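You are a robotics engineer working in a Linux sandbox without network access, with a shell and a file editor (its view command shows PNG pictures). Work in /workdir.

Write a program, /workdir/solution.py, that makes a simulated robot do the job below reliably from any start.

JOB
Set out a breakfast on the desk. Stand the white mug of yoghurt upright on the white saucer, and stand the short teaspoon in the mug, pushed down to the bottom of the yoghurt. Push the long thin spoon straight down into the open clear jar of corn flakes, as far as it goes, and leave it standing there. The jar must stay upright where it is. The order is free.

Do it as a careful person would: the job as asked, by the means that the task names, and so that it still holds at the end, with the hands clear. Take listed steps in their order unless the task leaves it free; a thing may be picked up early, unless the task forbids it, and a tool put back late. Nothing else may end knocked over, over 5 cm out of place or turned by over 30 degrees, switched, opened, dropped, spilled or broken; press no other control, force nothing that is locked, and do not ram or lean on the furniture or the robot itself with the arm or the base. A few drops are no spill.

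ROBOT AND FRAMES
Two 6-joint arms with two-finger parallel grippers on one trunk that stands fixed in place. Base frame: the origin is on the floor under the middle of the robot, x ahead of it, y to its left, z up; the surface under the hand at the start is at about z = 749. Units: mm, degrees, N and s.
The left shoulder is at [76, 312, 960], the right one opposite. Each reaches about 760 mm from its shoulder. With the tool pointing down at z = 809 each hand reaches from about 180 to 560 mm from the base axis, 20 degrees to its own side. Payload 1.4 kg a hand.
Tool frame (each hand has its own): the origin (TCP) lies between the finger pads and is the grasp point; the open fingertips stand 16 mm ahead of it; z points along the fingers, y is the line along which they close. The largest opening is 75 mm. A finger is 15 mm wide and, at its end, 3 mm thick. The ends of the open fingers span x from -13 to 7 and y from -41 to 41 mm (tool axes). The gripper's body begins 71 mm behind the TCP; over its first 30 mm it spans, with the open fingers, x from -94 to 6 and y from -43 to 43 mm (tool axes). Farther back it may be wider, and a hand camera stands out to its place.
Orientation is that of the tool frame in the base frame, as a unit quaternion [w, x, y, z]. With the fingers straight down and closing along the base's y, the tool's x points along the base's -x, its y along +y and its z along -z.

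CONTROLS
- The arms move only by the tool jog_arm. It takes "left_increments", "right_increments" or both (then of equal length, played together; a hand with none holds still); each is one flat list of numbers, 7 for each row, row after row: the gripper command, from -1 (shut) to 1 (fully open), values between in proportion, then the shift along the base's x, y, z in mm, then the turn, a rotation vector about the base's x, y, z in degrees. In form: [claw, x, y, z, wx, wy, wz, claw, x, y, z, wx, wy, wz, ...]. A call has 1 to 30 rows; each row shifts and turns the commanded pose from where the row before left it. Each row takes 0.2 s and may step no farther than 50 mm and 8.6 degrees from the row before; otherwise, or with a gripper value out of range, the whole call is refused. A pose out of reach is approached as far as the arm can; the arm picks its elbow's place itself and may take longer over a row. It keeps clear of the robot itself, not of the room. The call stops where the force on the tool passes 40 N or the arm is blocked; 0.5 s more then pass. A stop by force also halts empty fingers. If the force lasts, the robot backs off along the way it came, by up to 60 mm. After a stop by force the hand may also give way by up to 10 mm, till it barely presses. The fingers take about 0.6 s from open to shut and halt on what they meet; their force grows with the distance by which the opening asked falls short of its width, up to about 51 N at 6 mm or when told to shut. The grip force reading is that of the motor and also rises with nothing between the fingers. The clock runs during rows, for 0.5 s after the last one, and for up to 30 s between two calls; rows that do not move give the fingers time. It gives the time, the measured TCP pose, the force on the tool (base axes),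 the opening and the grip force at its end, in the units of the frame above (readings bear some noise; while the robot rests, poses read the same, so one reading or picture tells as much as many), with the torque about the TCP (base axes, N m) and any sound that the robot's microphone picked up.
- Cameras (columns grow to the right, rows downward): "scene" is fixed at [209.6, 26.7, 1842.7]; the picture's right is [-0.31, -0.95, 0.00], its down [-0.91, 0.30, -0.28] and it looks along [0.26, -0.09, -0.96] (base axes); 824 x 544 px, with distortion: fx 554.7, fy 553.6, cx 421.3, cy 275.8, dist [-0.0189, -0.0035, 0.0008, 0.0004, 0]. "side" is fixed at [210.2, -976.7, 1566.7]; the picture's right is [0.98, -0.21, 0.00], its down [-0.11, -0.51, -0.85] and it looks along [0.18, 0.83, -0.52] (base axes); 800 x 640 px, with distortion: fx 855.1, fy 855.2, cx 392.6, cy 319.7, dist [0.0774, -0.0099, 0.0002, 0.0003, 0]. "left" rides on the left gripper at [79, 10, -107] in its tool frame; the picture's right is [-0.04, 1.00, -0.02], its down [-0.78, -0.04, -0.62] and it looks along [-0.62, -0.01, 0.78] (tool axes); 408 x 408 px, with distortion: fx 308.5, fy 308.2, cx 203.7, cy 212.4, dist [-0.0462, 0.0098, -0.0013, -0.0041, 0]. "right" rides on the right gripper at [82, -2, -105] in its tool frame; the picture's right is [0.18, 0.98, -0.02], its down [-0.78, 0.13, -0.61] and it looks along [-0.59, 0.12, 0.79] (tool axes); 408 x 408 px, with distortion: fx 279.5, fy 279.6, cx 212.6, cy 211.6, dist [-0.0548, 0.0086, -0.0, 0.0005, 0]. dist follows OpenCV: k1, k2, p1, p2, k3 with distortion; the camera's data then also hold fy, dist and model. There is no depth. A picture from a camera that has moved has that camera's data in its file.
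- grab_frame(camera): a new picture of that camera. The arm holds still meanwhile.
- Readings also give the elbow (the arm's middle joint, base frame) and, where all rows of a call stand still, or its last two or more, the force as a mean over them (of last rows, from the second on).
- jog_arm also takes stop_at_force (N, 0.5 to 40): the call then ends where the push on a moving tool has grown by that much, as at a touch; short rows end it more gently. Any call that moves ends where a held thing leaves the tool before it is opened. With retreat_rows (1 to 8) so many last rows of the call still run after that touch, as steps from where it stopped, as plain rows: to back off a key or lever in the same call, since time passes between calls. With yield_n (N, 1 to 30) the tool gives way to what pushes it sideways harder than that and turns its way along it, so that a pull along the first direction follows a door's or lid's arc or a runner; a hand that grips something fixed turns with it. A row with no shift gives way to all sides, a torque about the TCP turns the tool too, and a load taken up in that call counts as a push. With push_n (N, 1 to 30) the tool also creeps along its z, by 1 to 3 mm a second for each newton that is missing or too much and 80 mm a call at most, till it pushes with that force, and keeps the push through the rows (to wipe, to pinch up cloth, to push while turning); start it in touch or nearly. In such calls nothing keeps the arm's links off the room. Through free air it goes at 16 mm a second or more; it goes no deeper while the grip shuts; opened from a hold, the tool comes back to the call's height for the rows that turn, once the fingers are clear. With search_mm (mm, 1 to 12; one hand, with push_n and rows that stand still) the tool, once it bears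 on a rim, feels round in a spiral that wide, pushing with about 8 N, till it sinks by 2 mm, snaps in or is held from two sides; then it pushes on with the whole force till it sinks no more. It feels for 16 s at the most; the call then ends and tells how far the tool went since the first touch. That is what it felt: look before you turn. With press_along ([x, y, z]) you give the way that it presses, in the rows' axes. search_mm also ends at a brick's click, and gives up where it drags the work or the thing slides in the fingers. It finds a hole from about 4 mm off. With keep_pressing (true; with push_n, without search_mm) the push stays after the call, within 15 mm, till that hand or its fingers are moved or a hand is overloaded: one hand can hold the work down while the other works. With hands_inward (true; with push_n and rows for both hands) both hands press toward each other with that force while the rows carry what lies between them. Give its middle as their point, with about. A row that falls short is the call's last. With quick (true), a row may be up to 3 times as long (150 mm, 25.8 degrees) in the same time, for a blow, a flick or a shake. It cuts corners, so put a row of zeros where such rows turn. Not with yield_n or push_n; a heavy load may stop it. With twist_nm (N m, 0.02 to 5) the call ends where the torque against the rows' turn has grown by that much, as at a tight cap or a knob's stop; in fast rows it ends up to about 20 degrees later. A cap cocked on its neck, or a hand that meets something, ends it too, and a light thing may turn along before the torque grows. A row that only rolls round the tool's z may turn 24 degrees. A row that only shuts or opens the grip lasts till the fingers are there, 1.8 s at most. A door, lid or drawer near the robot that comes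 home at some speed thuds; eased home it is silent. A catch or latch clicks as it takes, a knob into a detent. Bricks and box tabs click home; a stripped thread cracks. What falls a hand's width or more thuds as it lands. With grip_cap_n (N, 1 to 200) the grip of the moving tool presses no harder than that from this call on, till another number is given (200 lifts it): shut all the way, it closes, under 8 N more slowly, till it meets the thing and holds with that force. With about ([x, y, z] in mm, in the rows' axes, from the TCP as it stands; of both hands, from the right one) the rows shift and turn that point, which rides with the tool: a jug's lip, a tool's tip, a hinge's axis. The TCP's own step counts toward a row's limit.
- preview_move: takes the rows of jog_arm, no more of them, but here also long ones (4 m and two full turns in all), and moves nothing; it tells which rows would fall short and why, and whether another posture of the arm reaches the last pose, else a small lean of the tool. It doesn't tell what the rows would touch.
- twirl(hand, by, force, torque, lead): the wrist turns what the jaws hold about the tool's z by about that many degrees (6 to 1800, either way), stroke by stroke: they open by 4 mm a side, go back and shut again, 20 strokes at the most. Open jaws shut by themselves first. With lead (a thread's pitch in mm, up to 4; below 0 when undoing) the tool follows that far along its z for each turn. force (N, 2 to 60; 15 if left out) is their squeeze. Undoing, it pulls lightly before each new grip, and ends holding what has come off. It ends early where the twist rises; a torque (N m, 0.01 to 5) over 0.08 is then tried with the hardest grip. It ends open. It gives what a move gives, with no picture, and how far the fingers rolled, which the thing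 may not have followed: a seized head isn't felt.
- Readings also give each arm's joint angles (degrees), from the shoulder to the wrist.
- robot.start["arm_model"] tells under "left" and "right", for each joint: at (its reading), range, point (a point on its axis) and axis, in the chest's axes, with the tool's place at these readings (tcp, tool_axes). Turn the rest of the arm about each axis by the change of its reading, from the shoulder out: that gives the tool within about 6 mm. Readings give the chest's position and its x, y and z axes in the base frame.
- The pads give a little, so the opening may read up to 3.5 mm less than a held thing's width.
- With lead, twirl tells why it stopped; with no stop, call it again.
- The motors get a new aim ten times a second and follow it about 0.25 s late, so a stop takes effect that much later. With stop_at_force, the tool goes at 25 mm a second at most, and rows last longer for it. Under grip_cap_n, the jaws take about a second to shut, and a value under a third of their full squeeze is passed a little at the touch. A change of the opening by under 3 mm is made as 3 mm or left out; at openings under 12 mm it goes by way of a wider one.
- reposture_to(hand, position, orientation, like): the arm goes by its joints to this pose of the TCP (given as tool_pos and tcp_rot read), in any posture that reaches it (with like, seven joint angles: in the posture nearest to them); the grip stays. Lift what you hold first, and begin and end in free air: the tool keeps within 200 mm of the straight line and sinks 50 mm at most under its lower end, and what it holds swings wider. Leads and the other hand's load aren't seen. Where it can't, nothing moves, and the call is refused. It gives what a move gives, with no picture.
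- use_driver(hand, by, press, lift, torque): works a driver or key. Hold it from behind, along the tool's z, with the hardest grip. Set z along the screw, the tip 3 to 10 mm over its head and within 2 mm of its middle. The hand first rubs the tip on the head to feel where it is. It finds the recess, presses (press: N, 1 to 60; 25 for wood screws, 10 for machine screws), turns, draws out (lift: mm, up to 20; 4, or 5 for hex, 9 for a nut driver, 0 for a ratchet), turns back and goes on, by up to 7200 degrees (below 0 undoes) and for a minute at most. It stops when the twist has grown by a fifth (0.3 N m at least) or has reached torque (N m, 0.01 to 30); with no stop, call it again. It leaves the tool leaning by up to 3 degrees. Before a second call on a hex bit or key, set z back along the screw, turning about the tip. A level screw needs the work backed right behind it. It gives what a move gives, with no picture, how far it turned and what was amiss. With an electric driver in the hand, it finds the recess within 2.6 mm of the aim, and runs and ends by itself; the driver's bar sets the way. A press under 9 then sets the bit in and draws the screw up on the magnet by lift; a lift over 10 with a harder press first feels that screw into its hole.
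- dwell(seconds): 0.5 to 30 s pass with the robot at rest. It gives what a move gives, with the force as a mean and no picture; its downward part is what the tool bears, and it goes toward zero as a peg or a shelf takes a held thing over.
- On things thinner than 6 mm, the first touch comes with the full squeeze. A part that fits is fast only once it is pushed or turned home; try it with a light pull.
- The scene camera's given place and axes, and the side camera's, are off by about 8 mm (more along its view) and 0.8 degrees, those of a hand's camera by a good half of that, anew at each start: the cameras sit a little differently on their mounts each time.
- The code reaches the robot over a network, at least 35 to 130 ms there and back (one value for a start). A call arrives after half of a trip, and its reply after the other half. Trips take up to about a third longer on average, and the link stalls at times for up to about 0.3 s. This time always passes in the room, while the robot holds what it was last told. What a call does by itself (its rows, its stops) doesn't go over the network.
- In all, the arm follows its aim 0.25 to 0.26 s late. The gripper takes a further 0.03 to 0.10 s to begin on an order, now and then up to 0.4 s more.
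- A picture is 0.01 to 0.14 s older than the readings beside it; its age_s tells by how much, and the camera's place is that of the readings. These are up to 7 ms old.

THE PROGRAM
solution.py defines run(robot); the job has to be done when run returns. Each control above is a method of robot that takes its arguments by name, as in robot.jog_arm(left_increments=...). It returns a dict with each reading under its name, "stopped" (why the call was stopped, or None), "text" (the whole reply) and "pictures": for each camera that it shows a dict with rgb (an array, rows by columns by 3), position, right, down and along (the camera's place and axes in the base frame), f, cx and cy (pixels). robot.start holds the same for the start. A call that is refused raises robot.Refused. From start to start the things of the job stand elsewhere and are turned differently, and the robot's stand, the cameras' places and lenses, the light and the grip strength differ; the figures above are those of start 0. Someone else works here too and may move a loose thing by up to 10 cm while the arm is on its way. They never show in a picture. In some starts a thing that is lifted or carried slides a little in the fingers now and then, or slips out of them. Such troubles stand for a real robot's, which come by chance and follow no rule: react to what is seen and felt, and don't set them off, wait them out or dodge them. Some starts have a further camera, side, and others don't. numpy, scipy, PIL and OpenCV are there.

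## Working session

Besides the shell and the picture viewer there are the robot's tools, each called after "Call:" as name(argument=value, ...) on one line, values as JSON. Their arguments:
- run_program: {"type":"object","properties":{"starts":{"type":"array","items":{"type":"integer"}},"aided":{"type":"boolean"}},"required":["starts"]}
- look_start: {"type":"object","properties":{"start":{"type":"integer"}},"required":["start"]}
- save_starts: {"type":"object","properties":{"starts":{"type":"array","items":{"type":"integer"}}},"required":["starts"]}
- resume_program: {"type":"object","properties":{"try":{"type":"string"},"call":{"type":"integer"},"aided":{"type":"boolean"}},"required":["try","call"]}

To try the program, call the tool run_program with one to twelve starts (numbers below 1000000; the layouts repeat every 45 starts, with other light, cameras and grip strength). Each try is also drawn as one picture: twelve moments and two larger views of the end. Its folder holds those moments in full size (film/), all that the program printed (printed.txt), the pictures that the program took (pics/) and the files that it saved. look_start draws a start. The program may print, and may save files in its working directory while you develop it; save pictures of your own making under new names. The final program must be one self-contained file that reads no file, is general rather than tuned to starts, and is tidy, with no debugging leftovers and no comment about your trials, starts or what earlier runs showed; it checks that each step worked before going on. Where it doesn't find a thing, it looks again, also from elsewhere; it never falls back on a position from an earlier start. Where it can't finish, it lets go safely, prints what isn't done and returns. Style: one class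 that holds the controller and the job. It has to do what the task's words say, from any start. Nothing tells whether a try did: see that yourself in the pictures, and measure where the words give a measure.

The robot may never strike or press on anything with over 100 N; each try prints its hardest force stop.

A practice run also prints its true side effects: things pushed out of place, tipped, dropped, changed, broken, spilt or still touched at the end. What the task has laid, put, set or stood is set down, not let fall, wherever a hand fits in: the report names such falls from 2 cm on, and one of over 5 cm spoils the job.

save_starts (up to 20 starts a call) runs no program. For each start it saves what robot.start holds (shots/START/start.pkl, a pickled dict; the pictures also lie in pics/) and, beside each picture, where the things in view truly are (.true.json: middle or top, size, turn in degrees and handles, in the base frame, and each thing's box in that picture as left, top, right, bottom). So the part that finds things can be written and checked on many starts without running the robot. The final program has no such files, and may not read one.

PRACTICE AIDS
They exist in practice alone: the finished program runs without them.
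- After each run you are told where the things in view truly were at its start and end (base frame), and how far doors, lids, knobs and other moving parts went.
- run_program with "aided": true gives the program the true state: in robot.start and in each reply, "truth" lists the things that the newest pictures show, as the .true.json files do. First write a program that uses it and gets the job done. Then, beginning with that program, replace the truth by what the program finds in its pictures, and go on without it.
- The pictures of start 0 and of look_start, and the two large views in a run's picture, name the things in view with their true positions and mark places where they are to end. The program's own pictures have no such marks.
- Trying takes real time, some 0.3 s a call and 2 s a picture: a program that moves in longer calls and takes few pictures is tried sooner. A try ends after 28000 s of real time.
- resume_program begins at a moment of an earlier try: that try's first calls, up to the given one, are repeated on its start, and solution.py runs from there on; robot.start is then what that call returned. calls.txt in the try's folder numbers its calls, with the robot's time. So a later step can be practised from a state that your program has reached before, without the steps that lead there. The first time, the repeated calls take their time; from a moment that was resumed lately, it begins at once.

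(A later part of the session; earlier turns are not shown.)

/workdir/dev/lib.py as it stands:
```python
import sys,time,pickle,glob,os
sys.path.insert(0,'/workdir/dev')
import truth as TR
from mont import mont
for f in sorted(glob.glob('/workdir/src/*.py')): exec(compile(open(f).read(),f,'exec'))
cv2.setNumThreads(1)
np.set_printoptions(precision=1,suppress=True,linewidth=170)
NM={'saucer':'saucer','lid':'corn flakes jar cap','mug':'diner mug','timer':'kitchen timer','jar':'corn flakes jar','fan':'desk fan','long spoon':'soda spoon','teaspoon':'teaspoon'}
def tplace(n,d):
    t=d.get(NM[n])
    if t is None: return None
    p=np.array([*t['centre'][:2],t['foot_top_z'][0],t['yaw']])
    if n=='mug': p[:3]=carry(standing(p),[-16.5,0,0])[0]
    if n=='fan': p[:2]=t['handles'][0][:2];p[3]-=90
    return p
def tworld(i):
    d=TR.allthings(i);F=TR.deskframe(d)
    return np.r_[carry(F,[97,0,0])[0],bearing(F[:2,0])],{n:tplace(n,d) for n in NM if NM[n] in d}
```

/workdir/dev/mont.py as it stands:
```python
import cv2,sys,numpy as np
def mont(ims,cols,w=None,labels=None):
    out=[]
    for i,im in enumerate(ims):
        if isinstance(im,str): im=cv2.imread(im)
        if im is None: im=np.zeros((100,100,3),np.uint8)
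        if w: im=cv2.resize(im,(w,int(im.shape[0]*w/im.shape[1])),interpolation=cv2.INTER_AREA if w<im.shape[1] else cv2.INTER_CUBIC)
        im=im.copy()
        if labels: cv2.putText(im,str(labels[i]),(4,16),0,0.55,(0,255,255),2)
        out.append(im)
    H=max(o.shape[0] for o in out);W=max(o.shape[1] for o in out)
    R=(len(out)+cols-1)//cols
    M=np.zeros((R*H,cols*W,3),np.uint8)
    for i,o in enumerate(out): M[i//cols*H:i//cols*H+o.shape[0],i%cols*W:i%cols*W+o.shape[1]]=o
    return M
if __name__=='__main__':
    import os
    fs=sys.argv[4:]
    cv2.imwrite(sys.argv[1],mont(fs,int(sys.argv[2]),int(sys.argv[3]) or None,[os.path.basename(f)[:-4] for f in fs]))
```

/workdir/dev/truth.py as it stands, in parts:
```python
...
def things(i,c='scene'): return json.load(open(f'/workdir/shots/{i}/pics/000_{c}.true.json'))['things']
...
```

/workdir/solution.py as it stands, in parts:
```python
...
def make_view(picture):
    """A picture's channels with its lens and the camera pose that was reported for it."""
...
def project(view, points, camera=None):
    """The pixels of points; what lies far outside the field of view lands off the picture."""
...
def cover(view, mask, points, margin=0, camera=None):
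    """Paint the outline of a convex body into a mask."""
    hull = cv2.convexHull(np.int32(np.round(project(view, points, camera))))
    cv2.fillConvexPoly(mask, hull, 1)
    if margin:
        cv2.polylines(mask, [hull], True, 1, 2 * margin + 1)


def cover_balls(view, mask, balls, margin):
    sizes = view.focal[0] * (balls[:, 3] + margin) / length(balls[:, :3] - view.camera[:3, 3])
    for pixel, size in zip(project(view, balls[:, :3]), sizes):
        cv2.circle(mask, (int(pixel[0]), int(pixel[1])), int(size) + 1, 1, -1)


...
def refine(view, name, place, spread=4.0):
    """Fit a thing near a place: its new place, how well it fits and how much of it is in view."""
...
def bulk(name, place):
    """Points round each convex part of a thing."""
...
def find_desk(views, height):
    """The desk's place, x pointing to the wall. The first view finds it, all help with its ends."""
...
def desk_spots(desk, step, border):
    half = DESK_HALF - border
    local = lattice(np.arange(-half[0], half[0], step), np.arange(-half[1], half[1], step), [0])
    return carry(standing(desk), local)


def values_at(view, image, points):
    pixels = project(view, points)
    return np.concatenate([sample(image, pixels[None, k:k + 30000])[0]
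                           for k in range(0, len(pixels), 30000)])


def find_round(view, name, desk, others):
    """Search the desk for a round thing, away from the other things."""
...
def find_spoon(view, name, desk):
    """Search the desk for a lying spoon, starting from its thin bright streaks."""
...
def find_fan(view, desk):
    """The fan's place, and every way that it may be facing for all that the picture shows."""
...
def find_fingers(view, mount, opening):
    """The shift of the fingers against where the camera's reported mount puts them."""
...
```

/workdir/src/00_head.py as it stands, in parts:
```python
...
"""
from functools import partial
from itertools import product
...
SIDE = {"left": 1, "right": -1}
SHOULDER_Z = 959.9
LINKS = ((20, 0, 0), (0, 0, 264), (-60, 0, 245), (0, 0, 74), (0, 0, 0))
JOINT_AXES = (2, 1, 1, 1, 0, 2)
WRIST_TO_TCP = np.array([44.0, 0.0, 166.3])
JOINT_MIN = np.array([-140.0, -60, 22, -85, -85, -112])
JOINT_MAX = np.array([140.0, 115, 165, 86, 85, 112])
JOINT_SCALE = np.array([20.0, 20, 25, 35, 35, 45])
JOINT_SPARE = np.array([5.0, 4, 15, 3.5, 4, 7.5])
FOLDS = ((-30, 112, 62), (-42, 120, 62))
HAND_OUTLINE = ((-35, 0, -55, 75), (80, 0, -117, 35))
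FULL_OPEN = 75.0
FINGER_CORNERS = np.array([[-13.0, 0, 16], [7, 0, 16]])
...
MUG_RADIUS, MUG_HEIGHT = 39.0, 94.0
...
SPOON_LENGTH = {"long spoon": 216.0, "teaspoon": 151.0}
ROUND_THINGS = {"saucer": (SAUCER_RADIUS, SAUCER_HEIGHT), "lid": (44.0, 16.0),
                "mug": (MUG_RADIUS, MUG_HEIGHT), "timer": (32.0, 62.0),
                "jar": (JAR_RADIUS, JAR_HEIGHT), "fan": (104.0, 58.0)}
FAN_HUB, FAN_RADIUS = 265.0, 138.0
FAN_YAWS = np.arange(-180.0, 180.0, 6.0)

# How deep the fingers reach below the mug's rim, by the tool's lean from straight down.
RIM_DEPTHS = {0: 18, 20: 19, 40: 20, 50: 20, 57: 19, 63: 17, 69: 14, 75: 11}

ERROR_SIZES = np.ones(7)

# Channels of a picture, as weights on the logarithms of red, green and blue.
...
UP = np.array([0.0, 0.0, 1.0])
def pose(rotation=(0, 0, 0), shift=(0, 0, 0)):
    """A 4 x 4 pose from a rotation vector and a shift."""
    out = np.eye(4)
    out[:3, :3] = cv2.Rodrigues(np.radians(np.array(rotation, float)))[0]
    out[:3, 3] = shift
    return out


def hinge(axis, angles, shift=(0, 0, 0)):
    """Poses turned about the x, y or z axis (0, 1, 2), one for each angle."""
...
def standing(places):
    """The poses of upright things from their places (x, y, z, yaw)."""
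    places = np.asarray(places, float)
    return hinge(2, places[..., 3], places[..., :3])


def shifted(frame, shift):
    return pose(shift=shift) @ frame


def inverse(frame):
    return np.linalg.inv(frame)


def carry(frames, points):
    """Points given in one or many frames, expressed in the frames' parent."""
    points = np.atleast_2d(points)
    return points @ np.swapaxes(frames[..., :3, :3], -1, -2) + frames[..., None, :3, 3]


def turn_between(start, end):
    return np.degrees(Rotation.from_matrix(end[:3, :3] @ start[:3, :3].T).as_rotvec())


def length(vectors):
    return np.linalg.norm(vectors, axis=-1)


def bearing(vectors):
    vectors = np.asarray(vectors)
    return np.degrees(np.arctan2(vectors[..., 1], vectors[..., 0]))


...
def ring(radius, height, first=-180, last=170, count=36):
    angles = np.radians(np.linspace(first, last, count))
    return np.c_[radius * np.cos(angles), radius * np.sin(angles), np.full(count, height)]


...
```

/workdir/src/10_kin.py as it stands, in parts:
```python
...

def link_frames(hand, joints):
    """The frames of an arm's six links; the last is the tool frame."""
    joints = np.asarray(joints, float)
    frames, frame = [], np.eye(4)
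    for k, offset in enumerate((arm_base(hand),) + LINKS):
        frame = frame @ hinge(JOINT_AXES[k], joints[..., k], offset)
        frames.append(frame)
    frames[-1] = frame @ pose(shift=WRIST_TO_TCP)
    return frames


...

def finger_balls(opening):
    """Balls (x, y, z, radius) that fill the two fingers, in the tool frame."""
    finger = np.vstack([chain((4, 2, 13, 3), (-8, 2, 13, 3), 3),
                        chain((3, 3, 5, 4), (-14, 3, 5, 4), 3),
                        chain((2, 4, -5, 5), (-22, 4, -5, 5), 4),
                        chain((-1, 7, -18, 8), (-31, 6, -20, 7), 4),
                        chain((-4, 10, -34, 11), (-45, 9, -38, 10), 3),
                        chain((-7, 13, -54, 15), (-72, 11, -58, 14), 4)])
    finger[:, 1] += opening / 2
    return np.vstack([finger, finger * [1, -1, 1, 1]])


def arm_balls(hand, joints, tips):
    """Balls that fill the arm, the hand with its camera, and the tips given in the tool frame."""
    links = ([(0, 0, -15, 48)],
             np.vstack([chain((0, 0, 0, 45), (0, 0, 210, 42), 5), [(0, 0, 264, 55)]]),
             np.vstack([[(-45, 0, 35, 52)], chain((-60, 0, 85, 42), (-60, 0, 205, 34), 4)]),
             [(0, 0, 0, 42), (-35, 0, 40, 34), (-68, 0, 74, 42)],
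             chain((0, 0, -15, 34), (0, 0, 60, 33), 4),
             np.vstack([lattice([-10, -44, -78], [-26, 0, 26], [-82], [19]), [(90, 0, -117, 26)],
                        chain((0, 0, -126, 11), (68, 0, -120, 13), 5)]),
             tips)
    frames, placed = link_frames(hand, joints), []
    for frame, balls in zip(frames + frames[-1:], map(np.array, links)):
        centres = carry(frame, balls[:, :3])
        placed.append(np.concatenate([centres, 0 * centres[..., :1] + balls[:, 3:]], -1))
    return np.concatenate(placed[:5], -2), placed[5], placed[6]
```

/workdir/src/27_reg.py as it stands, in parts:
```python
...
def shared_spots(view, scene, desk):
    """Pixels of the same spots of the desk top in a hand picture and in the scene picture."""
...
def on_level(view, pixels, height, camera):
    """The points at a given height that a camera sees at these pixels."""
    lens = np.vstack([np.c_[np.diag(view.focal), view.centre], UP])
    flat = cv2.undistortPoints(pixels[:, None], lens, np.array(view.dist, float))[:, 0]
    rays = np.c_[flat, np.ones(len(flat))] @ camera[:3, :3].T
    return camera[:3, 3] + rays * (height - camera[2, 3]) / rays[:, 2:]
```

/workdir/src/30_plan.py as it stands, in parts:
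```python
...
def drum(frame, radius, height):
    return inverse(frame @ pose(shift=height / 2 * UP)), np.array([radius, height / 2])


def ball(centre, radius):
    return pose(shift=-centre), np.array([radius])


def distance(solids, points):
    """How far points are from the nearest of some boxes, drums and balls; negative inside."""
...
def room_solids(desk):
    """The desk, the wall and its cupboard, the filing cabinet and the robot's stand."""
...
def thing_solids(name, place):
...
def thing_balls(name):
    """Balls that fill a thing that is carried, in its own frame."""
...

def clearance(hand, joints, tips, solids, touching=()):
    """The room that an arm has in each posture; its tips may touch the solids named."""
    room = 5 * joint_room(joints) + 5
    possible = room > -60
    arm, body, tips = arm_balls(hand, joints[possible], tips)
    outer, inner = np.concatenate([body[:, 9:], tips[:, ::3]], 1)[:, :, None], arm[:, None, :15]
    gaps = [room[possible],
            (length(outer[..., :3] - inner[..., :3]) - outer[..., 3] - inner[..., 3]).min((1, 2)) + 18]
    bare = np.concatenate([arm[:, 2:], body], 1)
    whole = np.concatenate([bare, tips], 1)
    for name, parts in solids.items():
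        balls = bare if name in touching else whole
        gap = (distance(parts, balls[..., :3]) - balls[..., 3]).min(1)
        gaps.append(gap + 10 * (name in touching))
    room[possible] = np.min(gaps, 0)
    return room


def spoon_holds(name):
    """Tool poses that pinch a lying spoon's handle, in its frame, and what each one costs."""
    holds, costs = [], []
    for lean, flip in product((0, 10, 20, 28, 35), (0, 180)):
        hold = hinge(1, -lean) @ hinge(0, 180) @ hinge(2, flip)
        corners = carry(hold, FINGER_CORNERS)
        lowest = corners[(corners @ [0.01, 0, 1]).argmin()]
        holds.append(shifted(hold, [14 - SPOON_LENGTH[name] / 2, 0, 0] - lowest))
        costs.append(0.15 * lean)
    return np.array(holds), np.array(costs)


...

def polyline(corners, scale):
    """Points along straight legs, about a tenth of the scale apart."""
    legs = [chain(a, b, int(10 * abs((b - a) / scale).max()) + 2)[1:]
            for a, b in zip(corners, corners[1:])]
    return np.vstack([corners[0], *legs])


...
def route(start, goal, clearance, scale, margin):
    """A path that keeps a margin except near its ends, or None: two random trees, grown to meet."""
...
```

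```bash
cd /workdir && python3 - <<'E'
import re
s=open('src/10_kin.py').read()
a=s.index("def finger_balls")
s='''
def arm_model(hand, errors):
    """An arm with given errors of its base, its joint readings and its tool."""
    shoulder = np.array([60.0, 300.0 * SIDE[hand], SHOULDER_Z])
    return SimpleNamespace(base=pose(errors[:3], shoulder + errors[3:6]), offsets=errors[6:12],
                           tool=pose(errors[12:15], WRIST_TO_TCP + errors[15:]))


def link_frames(arm, joints):
    """The frames of an arm's six links at these joint readings; the last is the tool frame."""
    frames, frame = [], arm.base
    for k, offset in enumerate(((0, 0, 0),) + LINKS):
        frame = frame @ hinge(JOINT_AXES[k], joints[..., k] + arm.offsets[k], offset)
        frames.append(frame)
    frames[-1] = frame @ arm.tool
    return frames


def tool_pose(arm, joints):
    return link_frames(arm, joints)[-1]


def joints_for(arm, tools):
    """The elbow-up joint readings for tool poses; out of reach, the elbow is beyond its limit."""
    wrists = inverse(arm.base) @ tools @ inverse(arm.tool)
    swing = bearing(wrists[..., :2, 3])
    local = hinge(2, -swing) @ wrists
    yaw = -np.degrees(np.arcsin(np.clip(local[..., 1, 2], -1, 1)))
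    pitch = np.arctan2(local[..., 0, 2], local[..., 2, 2]) % (2 * np.pi)
    roll = bearing((hinge(0, -yaw) @ hinge(1, -np.degrees(pitch)) @ local)[..., :2, 0])
    out = local[..., 0, 3] - LINKS[0][0] - LINKS[3][2] * np.sin(pitch)
    up = local[..., 2, 3] - LINKS[3][2] * np.cos(pitch)
    upper, fore = length(LINKS[1]), length(LINKS[2])
    cosine = (out ** 2 + up ** 2 - upper ** 2 - fore ** 2) / (2 * upper * fore)
    bend = np.arccos(np.clip(cosine, -1, 1))
    shoulder = np.arctan2(out, up) - np.arctan2(fore * np.sin(bend), upper + fore * np.cos(bend))
    elbow = bend - np.arctan2(LINKS[2][0], LINKS[2][2])
    lifts = np.degrees([shoulder, elbow, pitch - shoulder - elbow])
    return np.stack([swing, *lifts, yaw, roll], -1) - arm.offsets


def joint_room(joints):
    """Degrees left to the nearest joint limit; negative where a posture is impossible."""
    return np.minimum(joints - JOINT_MIN, JOINT_MAX - joints).min(-1)


'''+s[a:].replace("def arm_balls(hand,","def arm_balls(arm,").replace("link_frames(hand,","link_frames(arm,")
open('src/10_kin.py','w').write(s)

s=open('src/00_head.py').read()
s=s.replace("[-140.0, -60, 22, -85, -85, -112]","[-140.0, -60, 28, -85, -85, -115]").replace("86, 85, 112])","86, 85, 115])").replace("3.5, 4, 7.5","3.5, 4, 4")
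s=s.replace("ERROR_SIZES = np.ones(7)\n","""# How far off the scene camera, the desk's height and each arm may be before they are calibrated.
DESK_HEIGHT = 749.0
SCENE_DOUBT = np.array([0.8, 0.8, 0.8, 8, 8, 14, 8])
ARM_DOUBT = np.array([0.7, 1, 0.3, 4, 4, 4, 1, 1, 1.2, 1.5, 2, 4, 0.6, 0.6, 0.6, 1.5, 1, 2])
""")
s=s.replace("FAN_HUB, FAN","GOALS = {\"long spoon\": \"jar\", \"mug\": \"saucer\", \"teaspoon\": \"mug\"}\nFLOORS = {\"jar\": 7.0, \"saucer\": 12.0, \"mug\": 7.0}\nFAN_HUB, FAN")
open('src/00_head.py','w').write(s)

s=open('src/30_plan.py').read()
s=s.replace("def clearance(hand,","def clearance(arm,").replace("arm, body, tips = arm_balls(hand,","links, body, tips = arm_balls(arm,").replace("arm[:, None, :15]","links[:, None, :15]").replace("arm[:, 2:]","links[:, 2:]")
a=s.index("def spoon_holds");b=s.index("def polyline")
s=s[:a]+'''def spoon_grasps(name):
    """Pinches of a lying spoon's handle; a skewed pinch turns the spoon into line as it shuts."""
    half = SPOON_LENGTH[name] / 2
    for lean, flip, along, tilt, skew in product(
            (-35, -24, -12, 0, 10, 20, 28, 35), (0, 180), np.arange(14, 2 * half - 50, 18),
            (-8, 0, 8), (-20, 0, 20)):
        tool = hinge(1, -lean) @ hinge(0, 180) @ hinge(2, flip)
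        corners = carry(tool, FINGER_CORNERS)
        tool = hinge(0, tilt) @ shifted(tool, -corners[(corners @ [0.01, 0, 1]).argmin()])
        yield (hinge(2, skew, (along - half, 0, 0)) @ tool, shifted(tool, (along - half, 0, 0)),
               0.15 * abs(lean - 10) + 0.9 * abs(tilt) + 0.25 * abs(skew))


def mug_grasps():
    """Pinches of the mug's wall at the rim, the inner finger along a chord."""
    for (lean, depth), side, turn in product(RIM_DEPTHS.items(), (-1, 1), range(0, 360, 10)):
        tool = hinge(1, 180 - lean)
        front, lowest = carry(tool, FINGER_CORNERS)
        slope = np.tan(np.radians(lean))
        ahead, behind = min(front[0] - lowest[0], depth / max(slope, 0.1)), depth * slope
        corner = [(behind - ahead) / 2, side * (MUG_RADIUS - 5), MUG_HEIGHT - depth]
        tool = hinge(2, turn) @ shifted(tool, corner - lowest)
        yield tool, tool, 0.2 * lean


def grasps(name):
    """Tool poses in a thing's frame before and after the fingers shut, and the cost of each."""
    return map(np.array, zip(*(mug_grasps() if name == "mug" else spoon_grasps(name))))


'''+s[b:]
open('src/30_plan.py','w').write(s)
E
cat > src/40_core.py <<'E'

class Breakfast:
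    """The controller and the job. A step that goes wrong raises RuntimeError and is begun anew."""

    def __init__(self, robot):
        self.robot, self.reply = robot, robot.start
        self.aim = {hand: self.joints(hand) for hand in SIDE}
        self.opening = dict.fromkeys(SIDE, FULL_OPEN)
        self.arm = {hand: arm_model(hand, 0 * ARM_DOUBT) for hand in SIDE}
        self.mount = {hand: inverse(self.tool(hand)) @ make_view(self.reply["pictures"][hand]).camera
                      for hand in SIDE}
        self.scene = make_view(self.reply["pictures"]["scene"])
        self.height, self.desk, self.things = DESK_HEIGHT, None, {}
        self.sightings, self.calibrated, self.parked, self.done = [], set(), set(), set()
        self.held = None

    # Where the arms are.

    def joints(self, hand):
        joints = np.delete(np.array(self.reply[hand + "_joint angles"], float), 2)
        joints[4] -= 90
        joints[[0, 4, 5]] *= -SIDE[hand]
        return joints

    def tool(self, hand):
        return tool_pose(self.arm[hand], self.joints(hand))

    def width(self, hand):
        return self.reply[hand + "_width"]

    def tips(self, hand):
        """Balls that fill the fingers and what they hold, in the tool frame."""
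        tips = finger_balls(max(self.opening[hand], self.width(hand)))
        if self.held and self.held.hand == hand:
            load = thing_balls(self.held.name)
            tips = np.vstack([tips, np.c_[carry(inverse(self.held.hold), load[:, :3]), load[:, 3]]])
        return tips

    # Seeing.

    def view(self, camera, picture=None):
        """A picture, placed as well as is known, with the robot's own parts masked."""
        view = make_view(picture or self.robot.grab_frame(camera=camera)["pictures"][camera])
        view.camera = self.scene.camera if camera == "scene" else self.tool(camera) @ self.mount[camera]
        for hand in SIDE:
            links, body, tips = arm_balls(self.arm[hand], self.joints(hand), self.tips(hand))
            if camera == "scene":
                cover_balls(view, view.hidden, np.vstack([links, body, tips]),
                            4 if hand in self.calibrated else 14)
            elif camera == hand:
                cover_balls(view, view.hidden, np.vstack([body[:9], tips]), 4)
        return view

    def survey(self, views):
        """Map the desk and all that is on it."""
        self.scene = views[0]
        self.desk = find_desk(views, self.height)
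        self.things = {"fan": find_fan(self.scene, self.desk).place}
        rest = deepcopy(self.scene)
        for name in list(ROUND_THINGS)[:-1]:
            others = {k: v for k, v in self.things.items() if (name, k) != ("mug", "saucer")}
            found = find_round(self.scene, name, self.desk, others)
            if found.fit > 0.42:
                self.things[name] = found.place
        if "mug" in self.done:
            self.things["mug"] = refine(self.scene, "mug", self.things["mug"] + [0, 0, 12, 0]).place
        for name, place in self.things.items():
            for part in bulk(name, place):
                cover(rest, rest.hidden, part)
        for name in SPOON_LENGTH:
            if name not in self.done:
                found = find_spoon(rest, name, self.desk)
                if found.fit > 0.7:
                    self.things[name] = found.place
                    cover(rest, rest.hidden, bulk(name, found.place)[0])

    def calibrate(self, hand):
        """Show the desk to a hand's camera from several sides, and fit the arm to the pictures."""
        shots = []
        for posture in self.viewpoints(hand, 6):
            self.travel(hand, posture)
            self.jog(hand, self.aim[hand])
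            shots.append((self.joints(hand), self.view(hand)))
        shift = max((find_fingers(view, self.mount[hand], self.width(hand)) for _, view in shots),
                    key=lambda found: found[1])[0]
        self.mount[hand] = shifted(self.mount[hand], -shift)
        for joints, view in shots:
            spots = shared_spots(view, self.scene, self.desk)
            if spots:
                self.sightings.append((hand, joints, view, *spots))
        self.scene.camera, self.height, self.arm = adjust(self.scene, self.mount, self.sightings)
        self.calibrated.add(hand)

    def viewpoints(self, hand, count):
        """Roomy postures, unlike each other, from which the hand's camera looks at the desk."""
        random = np.random.default_rng(len(self.sightings))
        postures = random.uniform([-70, -10, 45, 10, -35, -75], [70, 60, 120, 80, 35, 75], (9000, 6))
        cameras = tool_pose(self.arm[hand], postures) @ self.mount[hand]
        rays, heights = cameras[:, :3, :3] @ [0, -0.35, 1], cameras[:, 2, 3] - self.height
        spots = cameras[:, :3, 3] - rays * (heights / rays[:, 2])[:, None]
        on_desk = distance(room_solids(self.desk)["desk"], spots - 100 * UP) < -70
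        in_scene = values_at(self.scene, np.float32(self.scene.hidden), spots) == 0
        postures = postures[on_desk & in_scene & (rays[:, 2] < -0.68) & (abs(heights - 220) < 80)]
        postures = postures[self.room(hand)(postures) > 55]
        chosen = [self.joints(hand)]
        while len(chosen) <= min(count, len(postures)):
            chosen.append(postures[length((postures[:, None] - chosen) / JOINT_SCALE).min(1).argmax()])
        return sorted(chosen[1:], key=lambda posture: posture[5])

    def confirm(self, name, camera):
        """Check that a thing is still where it was, and place it more exactly."""
        found = refine(self.view(camera), name, self.things[name])
        self.note("confirm", name, camera, found.place - self.things[name], round(found.fit, 2), round(found.seen, 2))
        if found.seen > 0.25 and found.fit < 0.45:
            raise RuntimeError(f"the {name} is no longer where it was")

    # Planning.

    def solids(self, hand):
        """All that an arm has to keep clear of, by name."""
        solids = room_solids(self.desk)
        for name, place in self.things.items():
            solids.update(thing_solids(name, place))
        for name in self.done & set(SPOON_LENGTH):
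            solids[name] = [drum(standing(self.things[GOALS[name]]), 40, SPOON_LENGTH[name] + 10)]
        other, = set(SIDE) - {hand}
        links, _, outline = arm_balls(self.arm[other], self.joints(other), HAND_OUTLINE)
        solids["arm"] = [ball(row[:3], row[3]) for row in np.vstack([links, outline])]
        return solids

    def room(self, hand, touching=()):
        """The arm's clearance, as it is equipped now, as a function of its postures."""
        return partial(clearance, self.arm[hand], tips=self.tips(hand), solids=self.solids(hand),
                       touching=touching)

    def rate(self, hand, name, tools, rise, moved=True):
        """The room for coming straight down to each tool pose, to take a thing or to leave it."""
        solids = {key: parts for key, parts in self.solids(hand).items()
                  if not (moved and key.startswith(name))}
        flat = tools.reshape(-1, 4, 4)
        rooms, left = np.full(len(flat), -99.0), np.arange(len(flat))
        for height in (0, rise):
            joints = joints_for(self.arm[hand], shifted(flat[left], height * UP))
            left = left[joint_room(joints) > 0]
        rooms[left] = AMPLE_ROOM
        for height in np.linspace(0, rise, int(rise / 50) + 2):
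            joints = joints_for(self.arm[hand], shifted(flat[left], height * UP))
            room = clearance(self.arm[hand], joints, finger_balls(OPENINGS[name]), solids, ("desk", name))
            rooms[left] = np.minimum(rooms[left], room)
            left = left[room > 0]
        return rooms.reshape(tools.shape[:-2])

    def goals(self, name):
        """The poses in which a thing may end, and the height from which it comes down into them."""
        host = GOALS[name]
        frames = hinge(2, np.arange(0, 360, 10), self.things[host][:3] + FLOORS[host] * UP)
        if name == "mug":
            return frames, HOVER
        return (frames @ hinge(1, 90, SPOON_LENGTH[name] / 2 * UP),
                ROUND_THINGS[host][1] - FLOORS[host] + 25)

    def picks(self, hand, name):
        """The grasps with which a hand can take a thing from where it is, and their worth."""
        takes, holds, costs = grasps(name)
        frame = standing(self.things[name])
        room = self.rate(hand, name, frame @ takes, HOVER, moved=False)
        turned = self.elbow_room(name, frame @ takes @ inverse(holds))
        good = (room > LEAST_ROOM) & (turned > min(self.elbow_room(name, frame[None])[0], 0) - 6)
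        return takes[good], holds[good], room[good], costs[good]

    def elbow_room(self, name, frames):
        """How far a thing would be from the other things in each of these poses."""
        parts = [part for other, place in self.things.items() if other != name
                 for parts in thing_solids(other, place).values() for part in parts]
        balls = thing_balls(name)
        return (distance(parts, carry(frames, balls[:, :3])) - balls[:, 3]).min(-1)

    def finishing_room(self, hand, name, holds):
        frames, rise = self.goals(name)
        return self.rate(hand, name, frames[:, None] @ holds, rise).max(0)

    def direct_plans(self, name):
        for hand in SIDE:
            takes, holds, room, costs = self.picks(hand, name)
            if len(takes):
                room = np.minimum(room, self.finishing_room(hand, name, holds))
                k = (room - costs).argmax()
                yield SimpleNamespace(name=name, hand=hand, take=takes[k], hold=holds[k], stop=None,
                                      room=room[k], worth=room[k] - costs[k] + 3 * (hand in self.calibrated))

    # Moving.

    def jog(self, hand, aims, pace=1.0, rest=0):
        """Play a path of joint aims, easing in and out."""
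        self.parked.discard(hand)
        nominal = arm_model(hand, 0 * ARM_DOUBT)
        aims = polyline(np.vstack([self.aim[hand], aims]), JOINT_SCALE)
        aims = np.clip(aims, JOINT_MIN - JOINT_SPARE, JOINT_MAX + JOINT_SPARE)
        way = length(np.diff(tool_pose(nominal, aims)[:, :3, 3], axis=0)) / 28
        effort = np.r_[0, np.cumsum(np.maximum(way, length(np.diff(aims, axis=0)) / 5))]
        for count in range(int(effort[-1] / pace) + 2, 999):
            speed = np.minimum(np.minimum(np.arange(count), np.arange(count)[::-1]) + 1, 3)
            marks = effort[-1] * np.r_[0, np.cumsum(speed)] / speed.sum()
            tools = tool_pose(nominal, np.transpose([np.interp(marks, effort, a) for a in aims.T]))
            turns = [turn_between(a, b) for a, b in zip(tools, tools[1:])]
            rows = np.c_[np.diff(tools[:, :3, 3], axis=0), turns]
            if length(turns).max() < 8 and length(rows[:, :3]).max() < 40:
                break
        rows = np.vstack([rows, np.zeros((rest, 6))])
        rows = np.c_[np.full(len(rows), 2 * self.opening[hand] / FULL_OPEN - 1), rows]
        self.aim[hand] = aims[-1]
        for first in range(0, len(rows), 30):
            some = rows[first:first + 30].ravel().tolist()
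            self.reply = self.robot.jog_arm(**{hand + "_increments": some})
            if self.reply["stopped"]:
                self.aim[hand] = self.joints(hand)
                raise RuntimeError(self.reply["stopped"])

    def grip(self, hand, opening):
        self.opening[hand] = opening
        self.jog(hand, self.aim[hand], rest=3)

    def travel(self, hand, joints, pace=1.0):
        """Go to a posture by a way that is clear."""
        room = self.room(hand)
        for margin in (35, 22, 12):
            path = route(self.joints(hand), joints, room, JOINT_SCALE, margin)
            if path is not None:
                return self.jog(hand, path[1:], pace)
        raise RuntimeError(f"no clear way for the {hand} arm")

    def step(self, hand, tool, pace=0.4):
        """Add to the aim what the joints lack of a pose, which makes up for friction and load."""
        lack = joints_for(self.arm[hand], tool) - self.joints(hand)
        self.jog(hand, self.aim[hand] + lack, pace)
        self.note("   step", self.tool(hand)[:3, 3] - tool[:3, 3], turn_between(tool, self.tool(hand)),
                  "z %.1f" % (self.tool(hand)[2, 3] - self.height), self.reply[hand + "_contact_force"], self.width(hand))

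    def settle(self, hand, tool):
        for _ in range(4):
            now = self.tool(hand)
            if length(now[:3, 3] - tool[:3, 3]) < 2 and length(turn_between(now, tool)) < 0.8:
                break
            self.step(hand, tool)

    def slide(self, hand, tool, heights):
        """Move up or down the vertical line through a tool pose, by these heights above it."""
        for height in heights:
            self.step(hand, shifted(tool, height * UP))

    def press(self, hand, tool, lowest, firmness):
        """Go down until the tool has stalled over so many mm of aim; its height above the pose."""
        stalled, height = 0, self.tool(hand)[2, 3] - tool[2, 3]
        while stalled < firmness and height > lowest:
            self.slide(hand, tool, [height - 6])
            sunk = height - self.tool(hand)[2, 3] + tool[2, 3]
            stalled, height = max(stalled + 6 - 1.5 * sunk, 0), height - sunk
        return height

    # The job.

    def pick(self, plan):
        name, hand = plan.name, plan.hand
        tool = standing(self.things[name]) @ plan.take
        self.grip(hand, OPENINGS[name])
        self.travel(hand, joints_for(self.arm[hand], shifted(tool, HOVER * UP)))
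        self.settle(hand, shifted(tool, HOVER * UP))
        self.confirm(name, "scene")
        self.confirm(name, hand)
        self.slide(hand, tool, [24, 12])
        if name == "mug":
            self.settle(hand, tool)
        else:
            self.note("touch", self.press(hand, tool, -12, 8))
        self.view(hand)
        self.grip(hand, 0)
        self.note("shut", self.width(hand), self.reply[hand + "_gripper_force"])
        self.view(hand)
        self.held = plan
        del self.things[name]
        self.aim[hand] = self.joints(hand)
        self.slide(hand, tool, [15, 30, HOVER])
        self.view(hand), self.view("scene")

    def deliver(self, plan):
        name, hand = plan.name, plan.hand
        frames, rise = self.goals(name)
        tools = frames @ plan.hold
        room = self.rate(hand, name, tools, rise)
        tool = tools[(room - 0.1 * abs(joints_for(self.arm[hand], tools)[:, 4])).argmax()]
        if name == "mug":
            start, end = self.tool(hand), shifted(tool, 28 * UP)
            for part in np.linspace(0, 1, 7)[1:]:
                self.step(hand, pose(part * turn_between(start, end), start[:3, 3] + part * (end - start)[:3, 3]) @ shifted(start, -start[:3, 3]))
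            rise = 28
        else:
            self.travel(hand, joints_for(self.arm[hand], shifted(tool, rise * UP)), 0.8)
        self.settle(hand, shifted(tool, rise * UP))
        self.view(hand), self.robot.grab_frame(camera="side")
        self.confirm(GOALS[name], "scene")
        self.slide(hand, tool, np.arange(rise - 15, 5, -15))
        self.note("bottom", self.press(hand, tool, -15, 20))
        self.view(hand), self.view("scene"), self.robot.grab_frame(camera="side")
        self.jog(hand, self.joints(hand), 0.4)
        self.grip(hand, OPENINGS[name])
        self.held = None
        self.view(hand)
        self.slide(hand, tool, [15, 35, 65])
        self.view(hand)
        self.done.add(name)
        if name == "mug":
            self.things[name] = self.things["saucer"] + [0, 0, 12, 0]

    def park(self, hand):
        """Fold an arm where it hides the least of the desk from the scene camera."""
        postures = np.array([[swing, *fold, 0, 0] for swing in range(-60, 61, 15) for fold in FOLDS])
        costs = abs(postures[:, 0] - 20 * SIDE[hand]) / 15 - np.minimum(self.room(hand)(postures), 60)
        for k, posture in enumerate(postures):
            mask = np.zeros(self.scene.hidden.shape, np.float32)
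            cover_balls(self.scene, mask, np.vstack(arm_balls(self.arm[hand], posture, self.tips(hand))), 25)
            costs[k] += np.nansum(values_at(self.scene, mask, desk_spots(self.desk, 40, 0)))
        self.travel(hand, postures[costs.argmin()])
        self.parked.add(hand)

    def note(self, *words):
        pass

    def run(self):
        first = [self.view(camera, self.reply["pictures"][camera]) for camera in ("scene", *SIDE)]
        self.survey(first)
        while True:
            for hand in SIDE:
                if hand not in self.parked:
                    self.park(hand)
            self.survey([self.view("scene")] + first[1:])
            todo = [name for name in GOALS if name not in self.done]
            if not todo:
                break
            plan = max(self.direct_plans(todo[0]), key=lambda plan: plan.worth)
            self.note("plan", plan.name, plan.hand, plan.room, plan.worth, plan.take[:3, 2], plan.take[:3, 3])
            if plan.hand not in self.calibrated:
                self.calibrate(plan.hand)
            else:
                self.pick(plan)
                self.deliver(plan)

E
cat >> src/27_reg.py <<'E'

def adjust(scene, mounts, sightings):
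    """The scene camera's pose, the desk's height and the arms that best explain the sightings."""
    doubt = np.r_[SCENE_DOUBT, ARM_DOUBT, ARM_DOUBT]

    def world(guess):
        errors = guess * doubt
        arms = dict(zip(SIDE, map(arm_model, SIDE, errors[7:].reshape(2, -1))))
        return scene.reported @ pose(errors[:3], errors[3:6]), DESK_HEIGHT + errors[6], arms

    def misfit(guess):
        camera, height, arms = world(guess)
        parts = [guess]
        for hand, joints, view, pixels, scene_pixels in sightings:
            points = on_level(scene, scene_pixels, height, camera)
            off = project(view, points, tool_pose(arms[hand], joints) @ mounts[hand]) - pixels
            parts.append(off.ravel() * np.sqrt(8 / (len(off) + 30)))
        return np.concatenate(parts)

    return world(least_squares(misfit, 0 * doubt).x)

E
python3 - <<'E'
s=open('/workdir/src/00_head.py').read()
s=s.replace("# How deep the","""# Grasps: the opening on the way down, the height to begin from, the least and the ample room.
OPENINGS = {"long spoon": 32.0, "teaspoon": 32.0, "mug": 46.0}
HOVER = 40.0
LEAST_ROOM, AMPLE_ROOM = 8.0, 30.0

# How deep the""")
s=s.replace("from functools","from copy import deepcopy\nfrom functools")
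open('/workdir/src/00_head.py','w').write(s)
E
cat > dev/tail.py <<'E'

import pickle,time,traceback
def run(robot):
    np.set_printoptions(precision=1,suppress=True,linewidth=200);f=open('log.txt','w',buffering=1);LOG=[('start',robot.start,None)]
    NM={'saucer':'saucer','lid':'corn flakes jar cap','mug':'diner mug','timer':'kitchen timer','jar':'corn flakes jar','fan':'desk fan','long spoon':'soda spoon','teaspoon':'teaspoon'}
    class Proxy:
        start=robot.start;Refused=robot.Refused;n=0;truth={}
        def jog_arm(s,**k): s.n+=1;return robot.jog_arm(**k)
        def grab_frame(s,camera):
            s.n+=1;r=robot.grab_frame(camera=camera)
            s.truth={t['name']:t for t in r.get('truth',[])}
            LOG.append((camera,r,deepcopy({k:v for k,v in vars(B).items() if k in('reply','arm','mount','height','desk','things','held','done','opening','calibrated')}|{'cam':B.scene.camera,'n':s.n})))
            if B.held and NM[B.held.name] in s.truth:
                t=s.truth[NM[B.held.name]];F=B.tool(B.held.hand)@inverse(B.held.hold)
                B.note('  truth',camera,t['centre'],t['yaw'],t['tilt'],t['foot_top_z'],'model',carry(F,[-16.5,0,47] if B.held.name=='mug' else [0,0,2.5])[0])
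            return r
    class Dev(Breakfast):
        def note(s,*w): print(f'[{P.n} {s.reply["time"]:.0f}s]',*[round(float(x),2) if isinstance(x,(float,np.floating)) else x for x in w],file=f)
        def survey(s,*a):
            t0=time.time();super().survey(*a);o=[]
            for n,p in s.things.items():
                t=P.truth.get(NM[n])
                if t is None: o.append(f'{n}@{p}');continue
                c=np.array(t['handles'][0][:2] if n=='fan' else t['centre'][:2])
                if n=='mug': c=c-16.5*ring(1,0,t['yaw'],t['yaw'],1)[0,:2]
                o.append(f'{n}{p[:2]-c}')
            s.note('survey %.1fs z %.1f'%(time.time()-t0,s.height),*o)
    P=Proxy();B=Dev(P)
    try: B.run()
    except Exception: B.note(traceback.format_exc());print('CRASH')
    pickle.dump(LOG,open('log.pkl','wb'))
E
cat src/*.py dev/tail.py > solution.py; python3 -c "
import ast;ast.parse(open('solution.py').read())"
```

```text
(no output)
```

Call:
run_program(starts=[2], aided=true)

```text
start 2: the program ran to its end; ended at 218 s after 110 calls; force stops 0; side effects: none; picture: runs/009_start2/film.png
truly, at the start (base frame, mm): diner mug middle [659.0, -238.0, 804.0], turned -142.0 degrees; saucer middle [482.0, -241.0, 768.0], turned 0.0 degrees; teaspoon middle [321.0, -176.0, 759.0], turned -116.0 degrees; soda spoon middle [361.0, 38.0, 759.0], turned 70.0 degrees; corn flakes jar middle [566.0, -34.0, 832.0], turned -168.0 degrees; dial middle [416.0, -411.0, 805.0], turned to 0.0 degrees (shut 0.0, open 355.0); kitchen timer middle [416.0, -411.0, 774.0], turned -64.0 degrees; desk fan speed dial middle [582.0, 259.0, 804.0], turned to 0.0 degrees (shut 0.0, open 120.0); desk fan middle [624.0, 202.0, 956.0], turned -144.0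 degrees; desk fan vanes middle [599.0, 236.0, 1022.0], turned to 0.0 degrees (shut 0.0, open 180.0); desk drawer middle [449.0, -85.0, 649.0], slid to 0.0 (shut 0.0, open 300.0); corn flakes jar cap middle [697.0, -53.0, 765.0], turned -158.0 degrees
truly, at the end (base frame, mm): diner mug middle [659.0, -238.0, 804.0], turned -142.0 degrees; saucer middle [482.0, -241.0, 768.0], turned 0.0 degrees; teaspoon middle [321.0, -176.0, 759.0], turned -116.0 degrees; soda spoon middle [572.0, -39.0, 869.0], turned 150.0 degrees; corn flakes jar middle [566.0, -34.0, 832.0], turned -168.0 degrees; corn flakes jar cap middle [697.0, -53.0, 765.0], turned -158.0 degrees; desk drawer middle [449.0, -85.0, 649.0], slid to 0.0 (shut 0.0, open 300.0); dial middle [416.0, -411.0, 805.0], turned to 0.0 degrees (shut 0.0, open 355.0); desk fan vanes middle [599.0, 236.0, 1022.0], turned to 0.0 degrees (shut 0.0, open 180.0); kitchen timer middle [416.0, -411.0, 774.0], turned -64.0 degrees; desk fan speed dial middle [582.0, 259.0, 804.0], turned to 0.0 degrees (shut 0.0, open 120.0); desk fan middle [624.0, 202.0, 956.0], turned -144.0 degrees
truly, parts that move: dial turns from 0 (shut) to 355 (open) degrees: 0 at the start, 0 to 0 on the way, 0 at the end; desk fan speed dial turns from 0 (shut) to 120 (open) degrees: 0 at the start, 0 to 0 on the way, 0 at the end; desk fan vanes turns from 0 (shut) to 180 (open) degrees: 0 at the start, 0 to 0 on the way, 0 at the end; desk drawer slides from 0 (shut) to 300 (open) mm: 0 at the start, 0 to 0 on the way, 0 at the end; first aid cabinet door turns from 0 (shut) to 105 (open) degrees: 0 at the start, 0 to 0 on the way, 0 at the end; permit file drawer slides from 0 (shut) to 360 (open) mm: 0 at the start, 0 to 0 on the way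, 0 at the end
CRASH
```

```bash
cd /workdir && cat runs/009_start2/log.txt | cut -c1-190 | sed 's/  */ /g'
```

```text
[0 0s] survey 5.4s z 749.0 fan@[604.7 215.7 749. 132. ] saucer@[ 467.8 -234.8 749. 0. ] lid@[686.7 -49.9 749. 0. ] mug@[ 661.1 -222.1 749. -142. ] jar@[553.5 -25.8 749. 0. ] lo
[3 13s] survey 5.2s z 749.0 fan[-16.5 9.9] saucer[-14.1 5.3] lid@[686.7 -50.1 749. 0. ] mug[-10.7 5.7] timer[-14.2 2.9] jar[-12.4 8.3] long spoon[-16.6 7.6] teaspoon[-16.4 4
[3 13s] plan long spoon left 30.0 30.0 [ 0.2 -0. -1. ] [-84. 0. 18.]
[25 70s] survey 5.4s z 753.1 fan[-1.6 -0.3] saucer[-0.8 -3.3] lid@[700.1 -60.1 753.1 0. ] mug[ 2.7 -3.9] timer[-1.4 -5.3] jar[ 0.4 -0.3] long spoon[-1.8 -0.9] teaspoon[-2.3 -3.6]
[25 70s] plan long spoon left 30.0 33.0 [ 0.2 -0. -1. ] [-84. 0. 18.]
[28 86s] step [-0. 0. 0.1] [ 0. -0.1 0. ] z 58.1 [-3.1, 4.9, 0.6] 32.2
[29 86s] confirm long spoon scene [-0.2 1.3 0. -1.1] 0.95 0.51
[30 86s] confirm long spoon left [-2.6 0.8 0. 0.4] 0.99 0.37
[31 87s] step [-0.2 -2.2 2.3] [-0.1 -0.2 -0.2] z 44.3 [-2.5, 2.9, 1.3] 32.2
[32 88s] step [ 0.3 -1.1 0.6] [-0.2 -0.2 -0.1] z 30.6 [0.9, -0.5, 0.8] 32.2
[33 89s] step [-1.5 2. -2.3] [ 0.7 0.3 -0.1] z 22.3 [-2.7, 3.4, 1.6] 32.2
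[34 90s] step [ 1.3 -1.5 2. ] [-0.3 -0.1 -0.2] z 18.3 [-2.3, 2.2, 2.0] 32.2
[35 91s] step [ 1.8 -2.3 4.9] [-0.5 -0.3 -0.2] z 17.2 [2.4, -5.4, 3.7] 32.2
[36 92s] step [ 1.5 -2.8 6.2] [-0.7 -0.5 -0.2] z 17.4 [1.8, -3.3, 5.4] 32.2
[36 92s] touch -0.66
[38 94s] shut 10.9 58.5
[40 95s] step [ -0.7 3.3 -14.7] [0.5 0.3 0. ] z 18.3 [-1.6, 4.7, 0.3] 10.9
[41 97s] step [ -1.6 6.3 -11.4] [1.2 0.6 0.1] z 36.7 [-0.5, 0.3, -2.7] 10.9
[42 98s] step [0.4 0.4 0.1] [0.1 0.1 0. ] z 58.1 [-0.4, 0.6, -2.8] 10.9
[43 98s] truth left [364.0, 39.0, 800.0] 70.0 0 [796.0, 803.0] model [359.6 37.5 795.8]
[44 98s] truth scene [364.0, 39.0, 800.0] 70.0 0 [796.0, 803.0] model [359.6 37.5 795.8]
[47 108s] step [ 0.7 3.1 -4.9] [ 0.3 0.5 -0. ] z 362.1 [-8.1, 3.7, -3.7] 10.9
[48 109s] step [-0.3 0.8 -1.5] [0.2 0.2 0.2] z 365.5 [-7.5, 3.9, -5.5] 10.9
[49 109s] truth left [565.0, -33.0, 1034.0] -30.0 91 [926.0, 1142.0] model [ 563.6 -32. 1034.5]
[50 109s] truth side [565.0, -33.0, 1034.0] -30.0 91 [926.0, 1142.0] model [ 563.6 -32. 1034.5]
[51 109s] truth scene [565.0, -33.0, 1034.0] -30.0 91 [926.0, 1142.0] model [ 563.6 -32. 1034.5]
[51 109s] confirm jar scene [-1.4 -0.2 0. 0. ] 0.94 0.37
[52 111s] step [ 0.4 -1.8 4.3] [-0.2 -0.3 0.1] z 356.3 [0.5, -0.5, 1.8] 10.9
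[53 113s] step [ 0.6 -0.4 0.6] [-0. -0.1 0.2] z 337.6 [1.1, -1.1, 0.9] 10.9
[54 114s] step [ 1.2 -0.6 1.5] [-0. -0.1 0.2] z 323.5 [1.4, -1.2, 1.9] 10.9
[55 115s] step [ 1. -0.4 -0.5] [ 0. 0.1 -0.1] z 306.4 [0.5, -0.3, 2.7] 10.9
[56 117s] step [ 0.6 0.5 -0.8] [ 0. 0.1 -0. ] z 291.2 [0.5, -0.6, 2.0] 10.9
[57 118s] step [-0.4 -0.7 0.4] [-0. -0.2 -0.1] z 277.4 [0.1, 0.7, 2.4] 10.9
[58 119s] step [-0.3 -0.6 -0.9] [-0.1 -0.1 -0.1] z 261.0 [0.2, -0.5, 2.4] 10.9
[59 121s] step [ 2.6 -1.2 1.1] [-0.1 -0.1 -0. ] z 248.0 [0.7, -0.9, 1.9] 10.9
[60 122s] step [-0.3 -1. -0.9] [0.2 0.1 0.2] z 231.1 [0.6, -0.6, 0.7] 10.9
[61 123s] step [0.8 0.3 2.4] [-0.3 -0.3 0. ] z 219.4 [0.7, 0.5, 1.7] 10.9
[62 124s] step [-0.1 -1.8 2.7] [-0.2 -0.5 -0.1] z 216.0 [-1.0, 0.5, 1.0] 10.9
[63 125s] step [0.4 0. 2.4] [-0.2 -0.5 -0. ] z 212.4 [1.0, 1.1, 2.8] 10.9
[64 126s] step [ 0.4 -0. 1.5] [-0.2 -0.2 -0. ] z 207.9 [-0.1, 0.0, 2.8] 10.9
[65 127s] step [ 1. -0.4 -0.5] [-0. -0.1 -0. ] z 201.3 [-2.6, 1.5, 3.8] 10.9
[66 128s] step [ 1.2 -0.5 5.2] [-0.4 -0.7 -0. ] z 200.5 [-1.2, 0.2, 3.0] 10.9
[67 129s] step [ 2. -0.2 4.6] [-0.6 -0.7 -0. ] z 199.2 [-0.9, 0.3, 4.5] 10.9
[68 130s] step [ 1.3 -1.8 4.8] [-0.6 -0.7 -0.1] z 197.9 [-0.3, -0.1, 4.0] 10.9
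[69 131s] step [ 1.3 -1.2 5.7] [-0.6 -0.7 0.1] z 197.6 [0.1, -0.1, 5.0] 10.9
[70 132s] step [ 1.6 -0.6 6.5] [-0.8 -0.9 0.1] z 198.1 [-0.8, -0.4, 4.1] 10.9
[70 132s] bottom -0.88
[71 132s] truth left [569.0, -38.0, 869.0] -37.0 93 [761.0, 977.0] model [567.2 -34.9 867.5]
[72 132s] truth scene [569.0, -38.0, 869.0] -37.0 93 [761.0, 977.0] model [567.2 -34.9 867.5]
[73 132s] truth side [569.0, -38.0, 869.0] -37.0 93 [761.0, 977.0] model [567.2 -34.9 867.5]
[77 138s] step [ -3.7 4.8 -26.7] [1.6 2.6 0. ] z 187.2 [0.6, 0.4, -2.2] 31.9
[78 140s] step [-0.5 1.9 2.5] [-0. 0.2 0. ] z 236.4 [1.7, -0.7, -1.3] 31.9
[79 141s] step [-2.5 0.7 -0.8] [-0. 0.1 -0.1] z 263.2 [2.1, 0.2, -2.4] 31.9
[82 148s] survey 4.2s z 753.1 fan[-1.5 -0.3] saucer[-0.9 -3.4] lid@[700.1 -60. 753.1 0. ] mug[ 2.7 -3.9] timer[-1.3 -5.4] jar[ 0. -0.4] teaspoon[-2.3 -3.7]
[82 148s] plan mug right 30.0 22.0 [-0.5 0.4 -0.8] [-18.6 -28.7 90.8]
[103 202s] survey 4.4s z 752.4 fan[3.1 9.4] saucer[9.8 5. ] lid@[708. -49.4 752.4 0. ] mug[12.3 6.5] timer[10.8 2.7] jar[7.8 8.1] teaspoon[7.7 2.7]
[103 202s] plan mug right 30.0 25.0 [-0.6 0.3 -0.8] [-13.4 -31.5 90.8]
[107 217s] step [-3.9 -2.7 -9. ] [-0.3 1.2 -0.2] z 121.7 [-4.2, -1.2, -0.9] 46.0
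[108 218s] step [-1.6 1.1 0.1] [-0.1 0.4 0.1] z 130.9 [-9.0, -1.8, -0.5] 46.0
[109 218s] confirm mug scene [-0.6 2.2 0. 0. ] 0.7 0.13
[110 218s] confirm mug right [ 9. -0.3 0. 0. ] 0.14 0.52
[110 218s] Traceback (most recent call last):
 File "solution.py", line 1194, in run
 try: B.run()
 ~~~~~^^
 File "solution.py", line 1163, in run
 self.pick(plan)
 ~~~~~~~~~^^^^^^
 File "solution.py", line 1088, in pick
 self.confirm(name, hand)
 ~~~~~~~~~~~~^^^^^^^^^^^^
 File "solution.py", line 934, in confirm
 raise RuntimeError(f"the {name} is no longer where it was")
RuntimeError: the mug is no longer where it was
```

```bash
cd /workdir && cat > dev/show.py <<'E'
from lib import *
# show.py run cols width call...
d=glob.glob(f'/workdir/runs/{int(sys.argv[1]):03d}_*')
d=[x for x in d if len(d)==1 or x.endswith('start'+os.environ.get('S',''))][0]
L=pickle.load(open(d+'/log.pkl','rb'));W=int(sys.argv[3]);ims=[];lab=[]
by={st['n']:(k,r,st) for k,r,st in L[1:]}
for a in sys.argv[4:]:
    n,*name=a.split(':');k,r,st=by[int(n)];p=r['pictures'][k];im=p['rgb'][...,::-1].copy()
    if k in SIDE: im=im[::-1,::-1]
    elif name:
        v=make_view(p);nm={'long':'long spoon'}.get(name[0],name[0]);R=int(name[1]) if len(name)>1 else 100 if k=='scene' else 150
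        X=np.array(st['reply'][nm+'_tool_pos'])-50*UP if nm in SIDE else st['things'][nm][:3]+100*UP
        u=project(v,X).astype(int)+400;im=np.pad(im,((400,400),(400,400),(0,0)))[u[1]-R:u[1]+R,u[0]-R:u[0]+R]
    ims.append(im);lab.append(n+' '+k)
cv2.imwrite('/workdir/dev/m1.png',mont(ims,int(sys.argv[2]),W,lab))
E
python3 dev/show.py 9 4 340 30 38 49 51:jar 50:jar 71 72:jar 76 80 82:jar:60 109:mug 110
```

```text
Traceback (most recent call last):
  File "/workdir/dev/show.py", line 8, in <module>
    n,*name=a.split(':');k,r,st=by[int(n)];p=r['pictures'][k];im=p['rgb'][...,::-1].copy()
                                ~~^^^^^^^^
KeyError: 38
```

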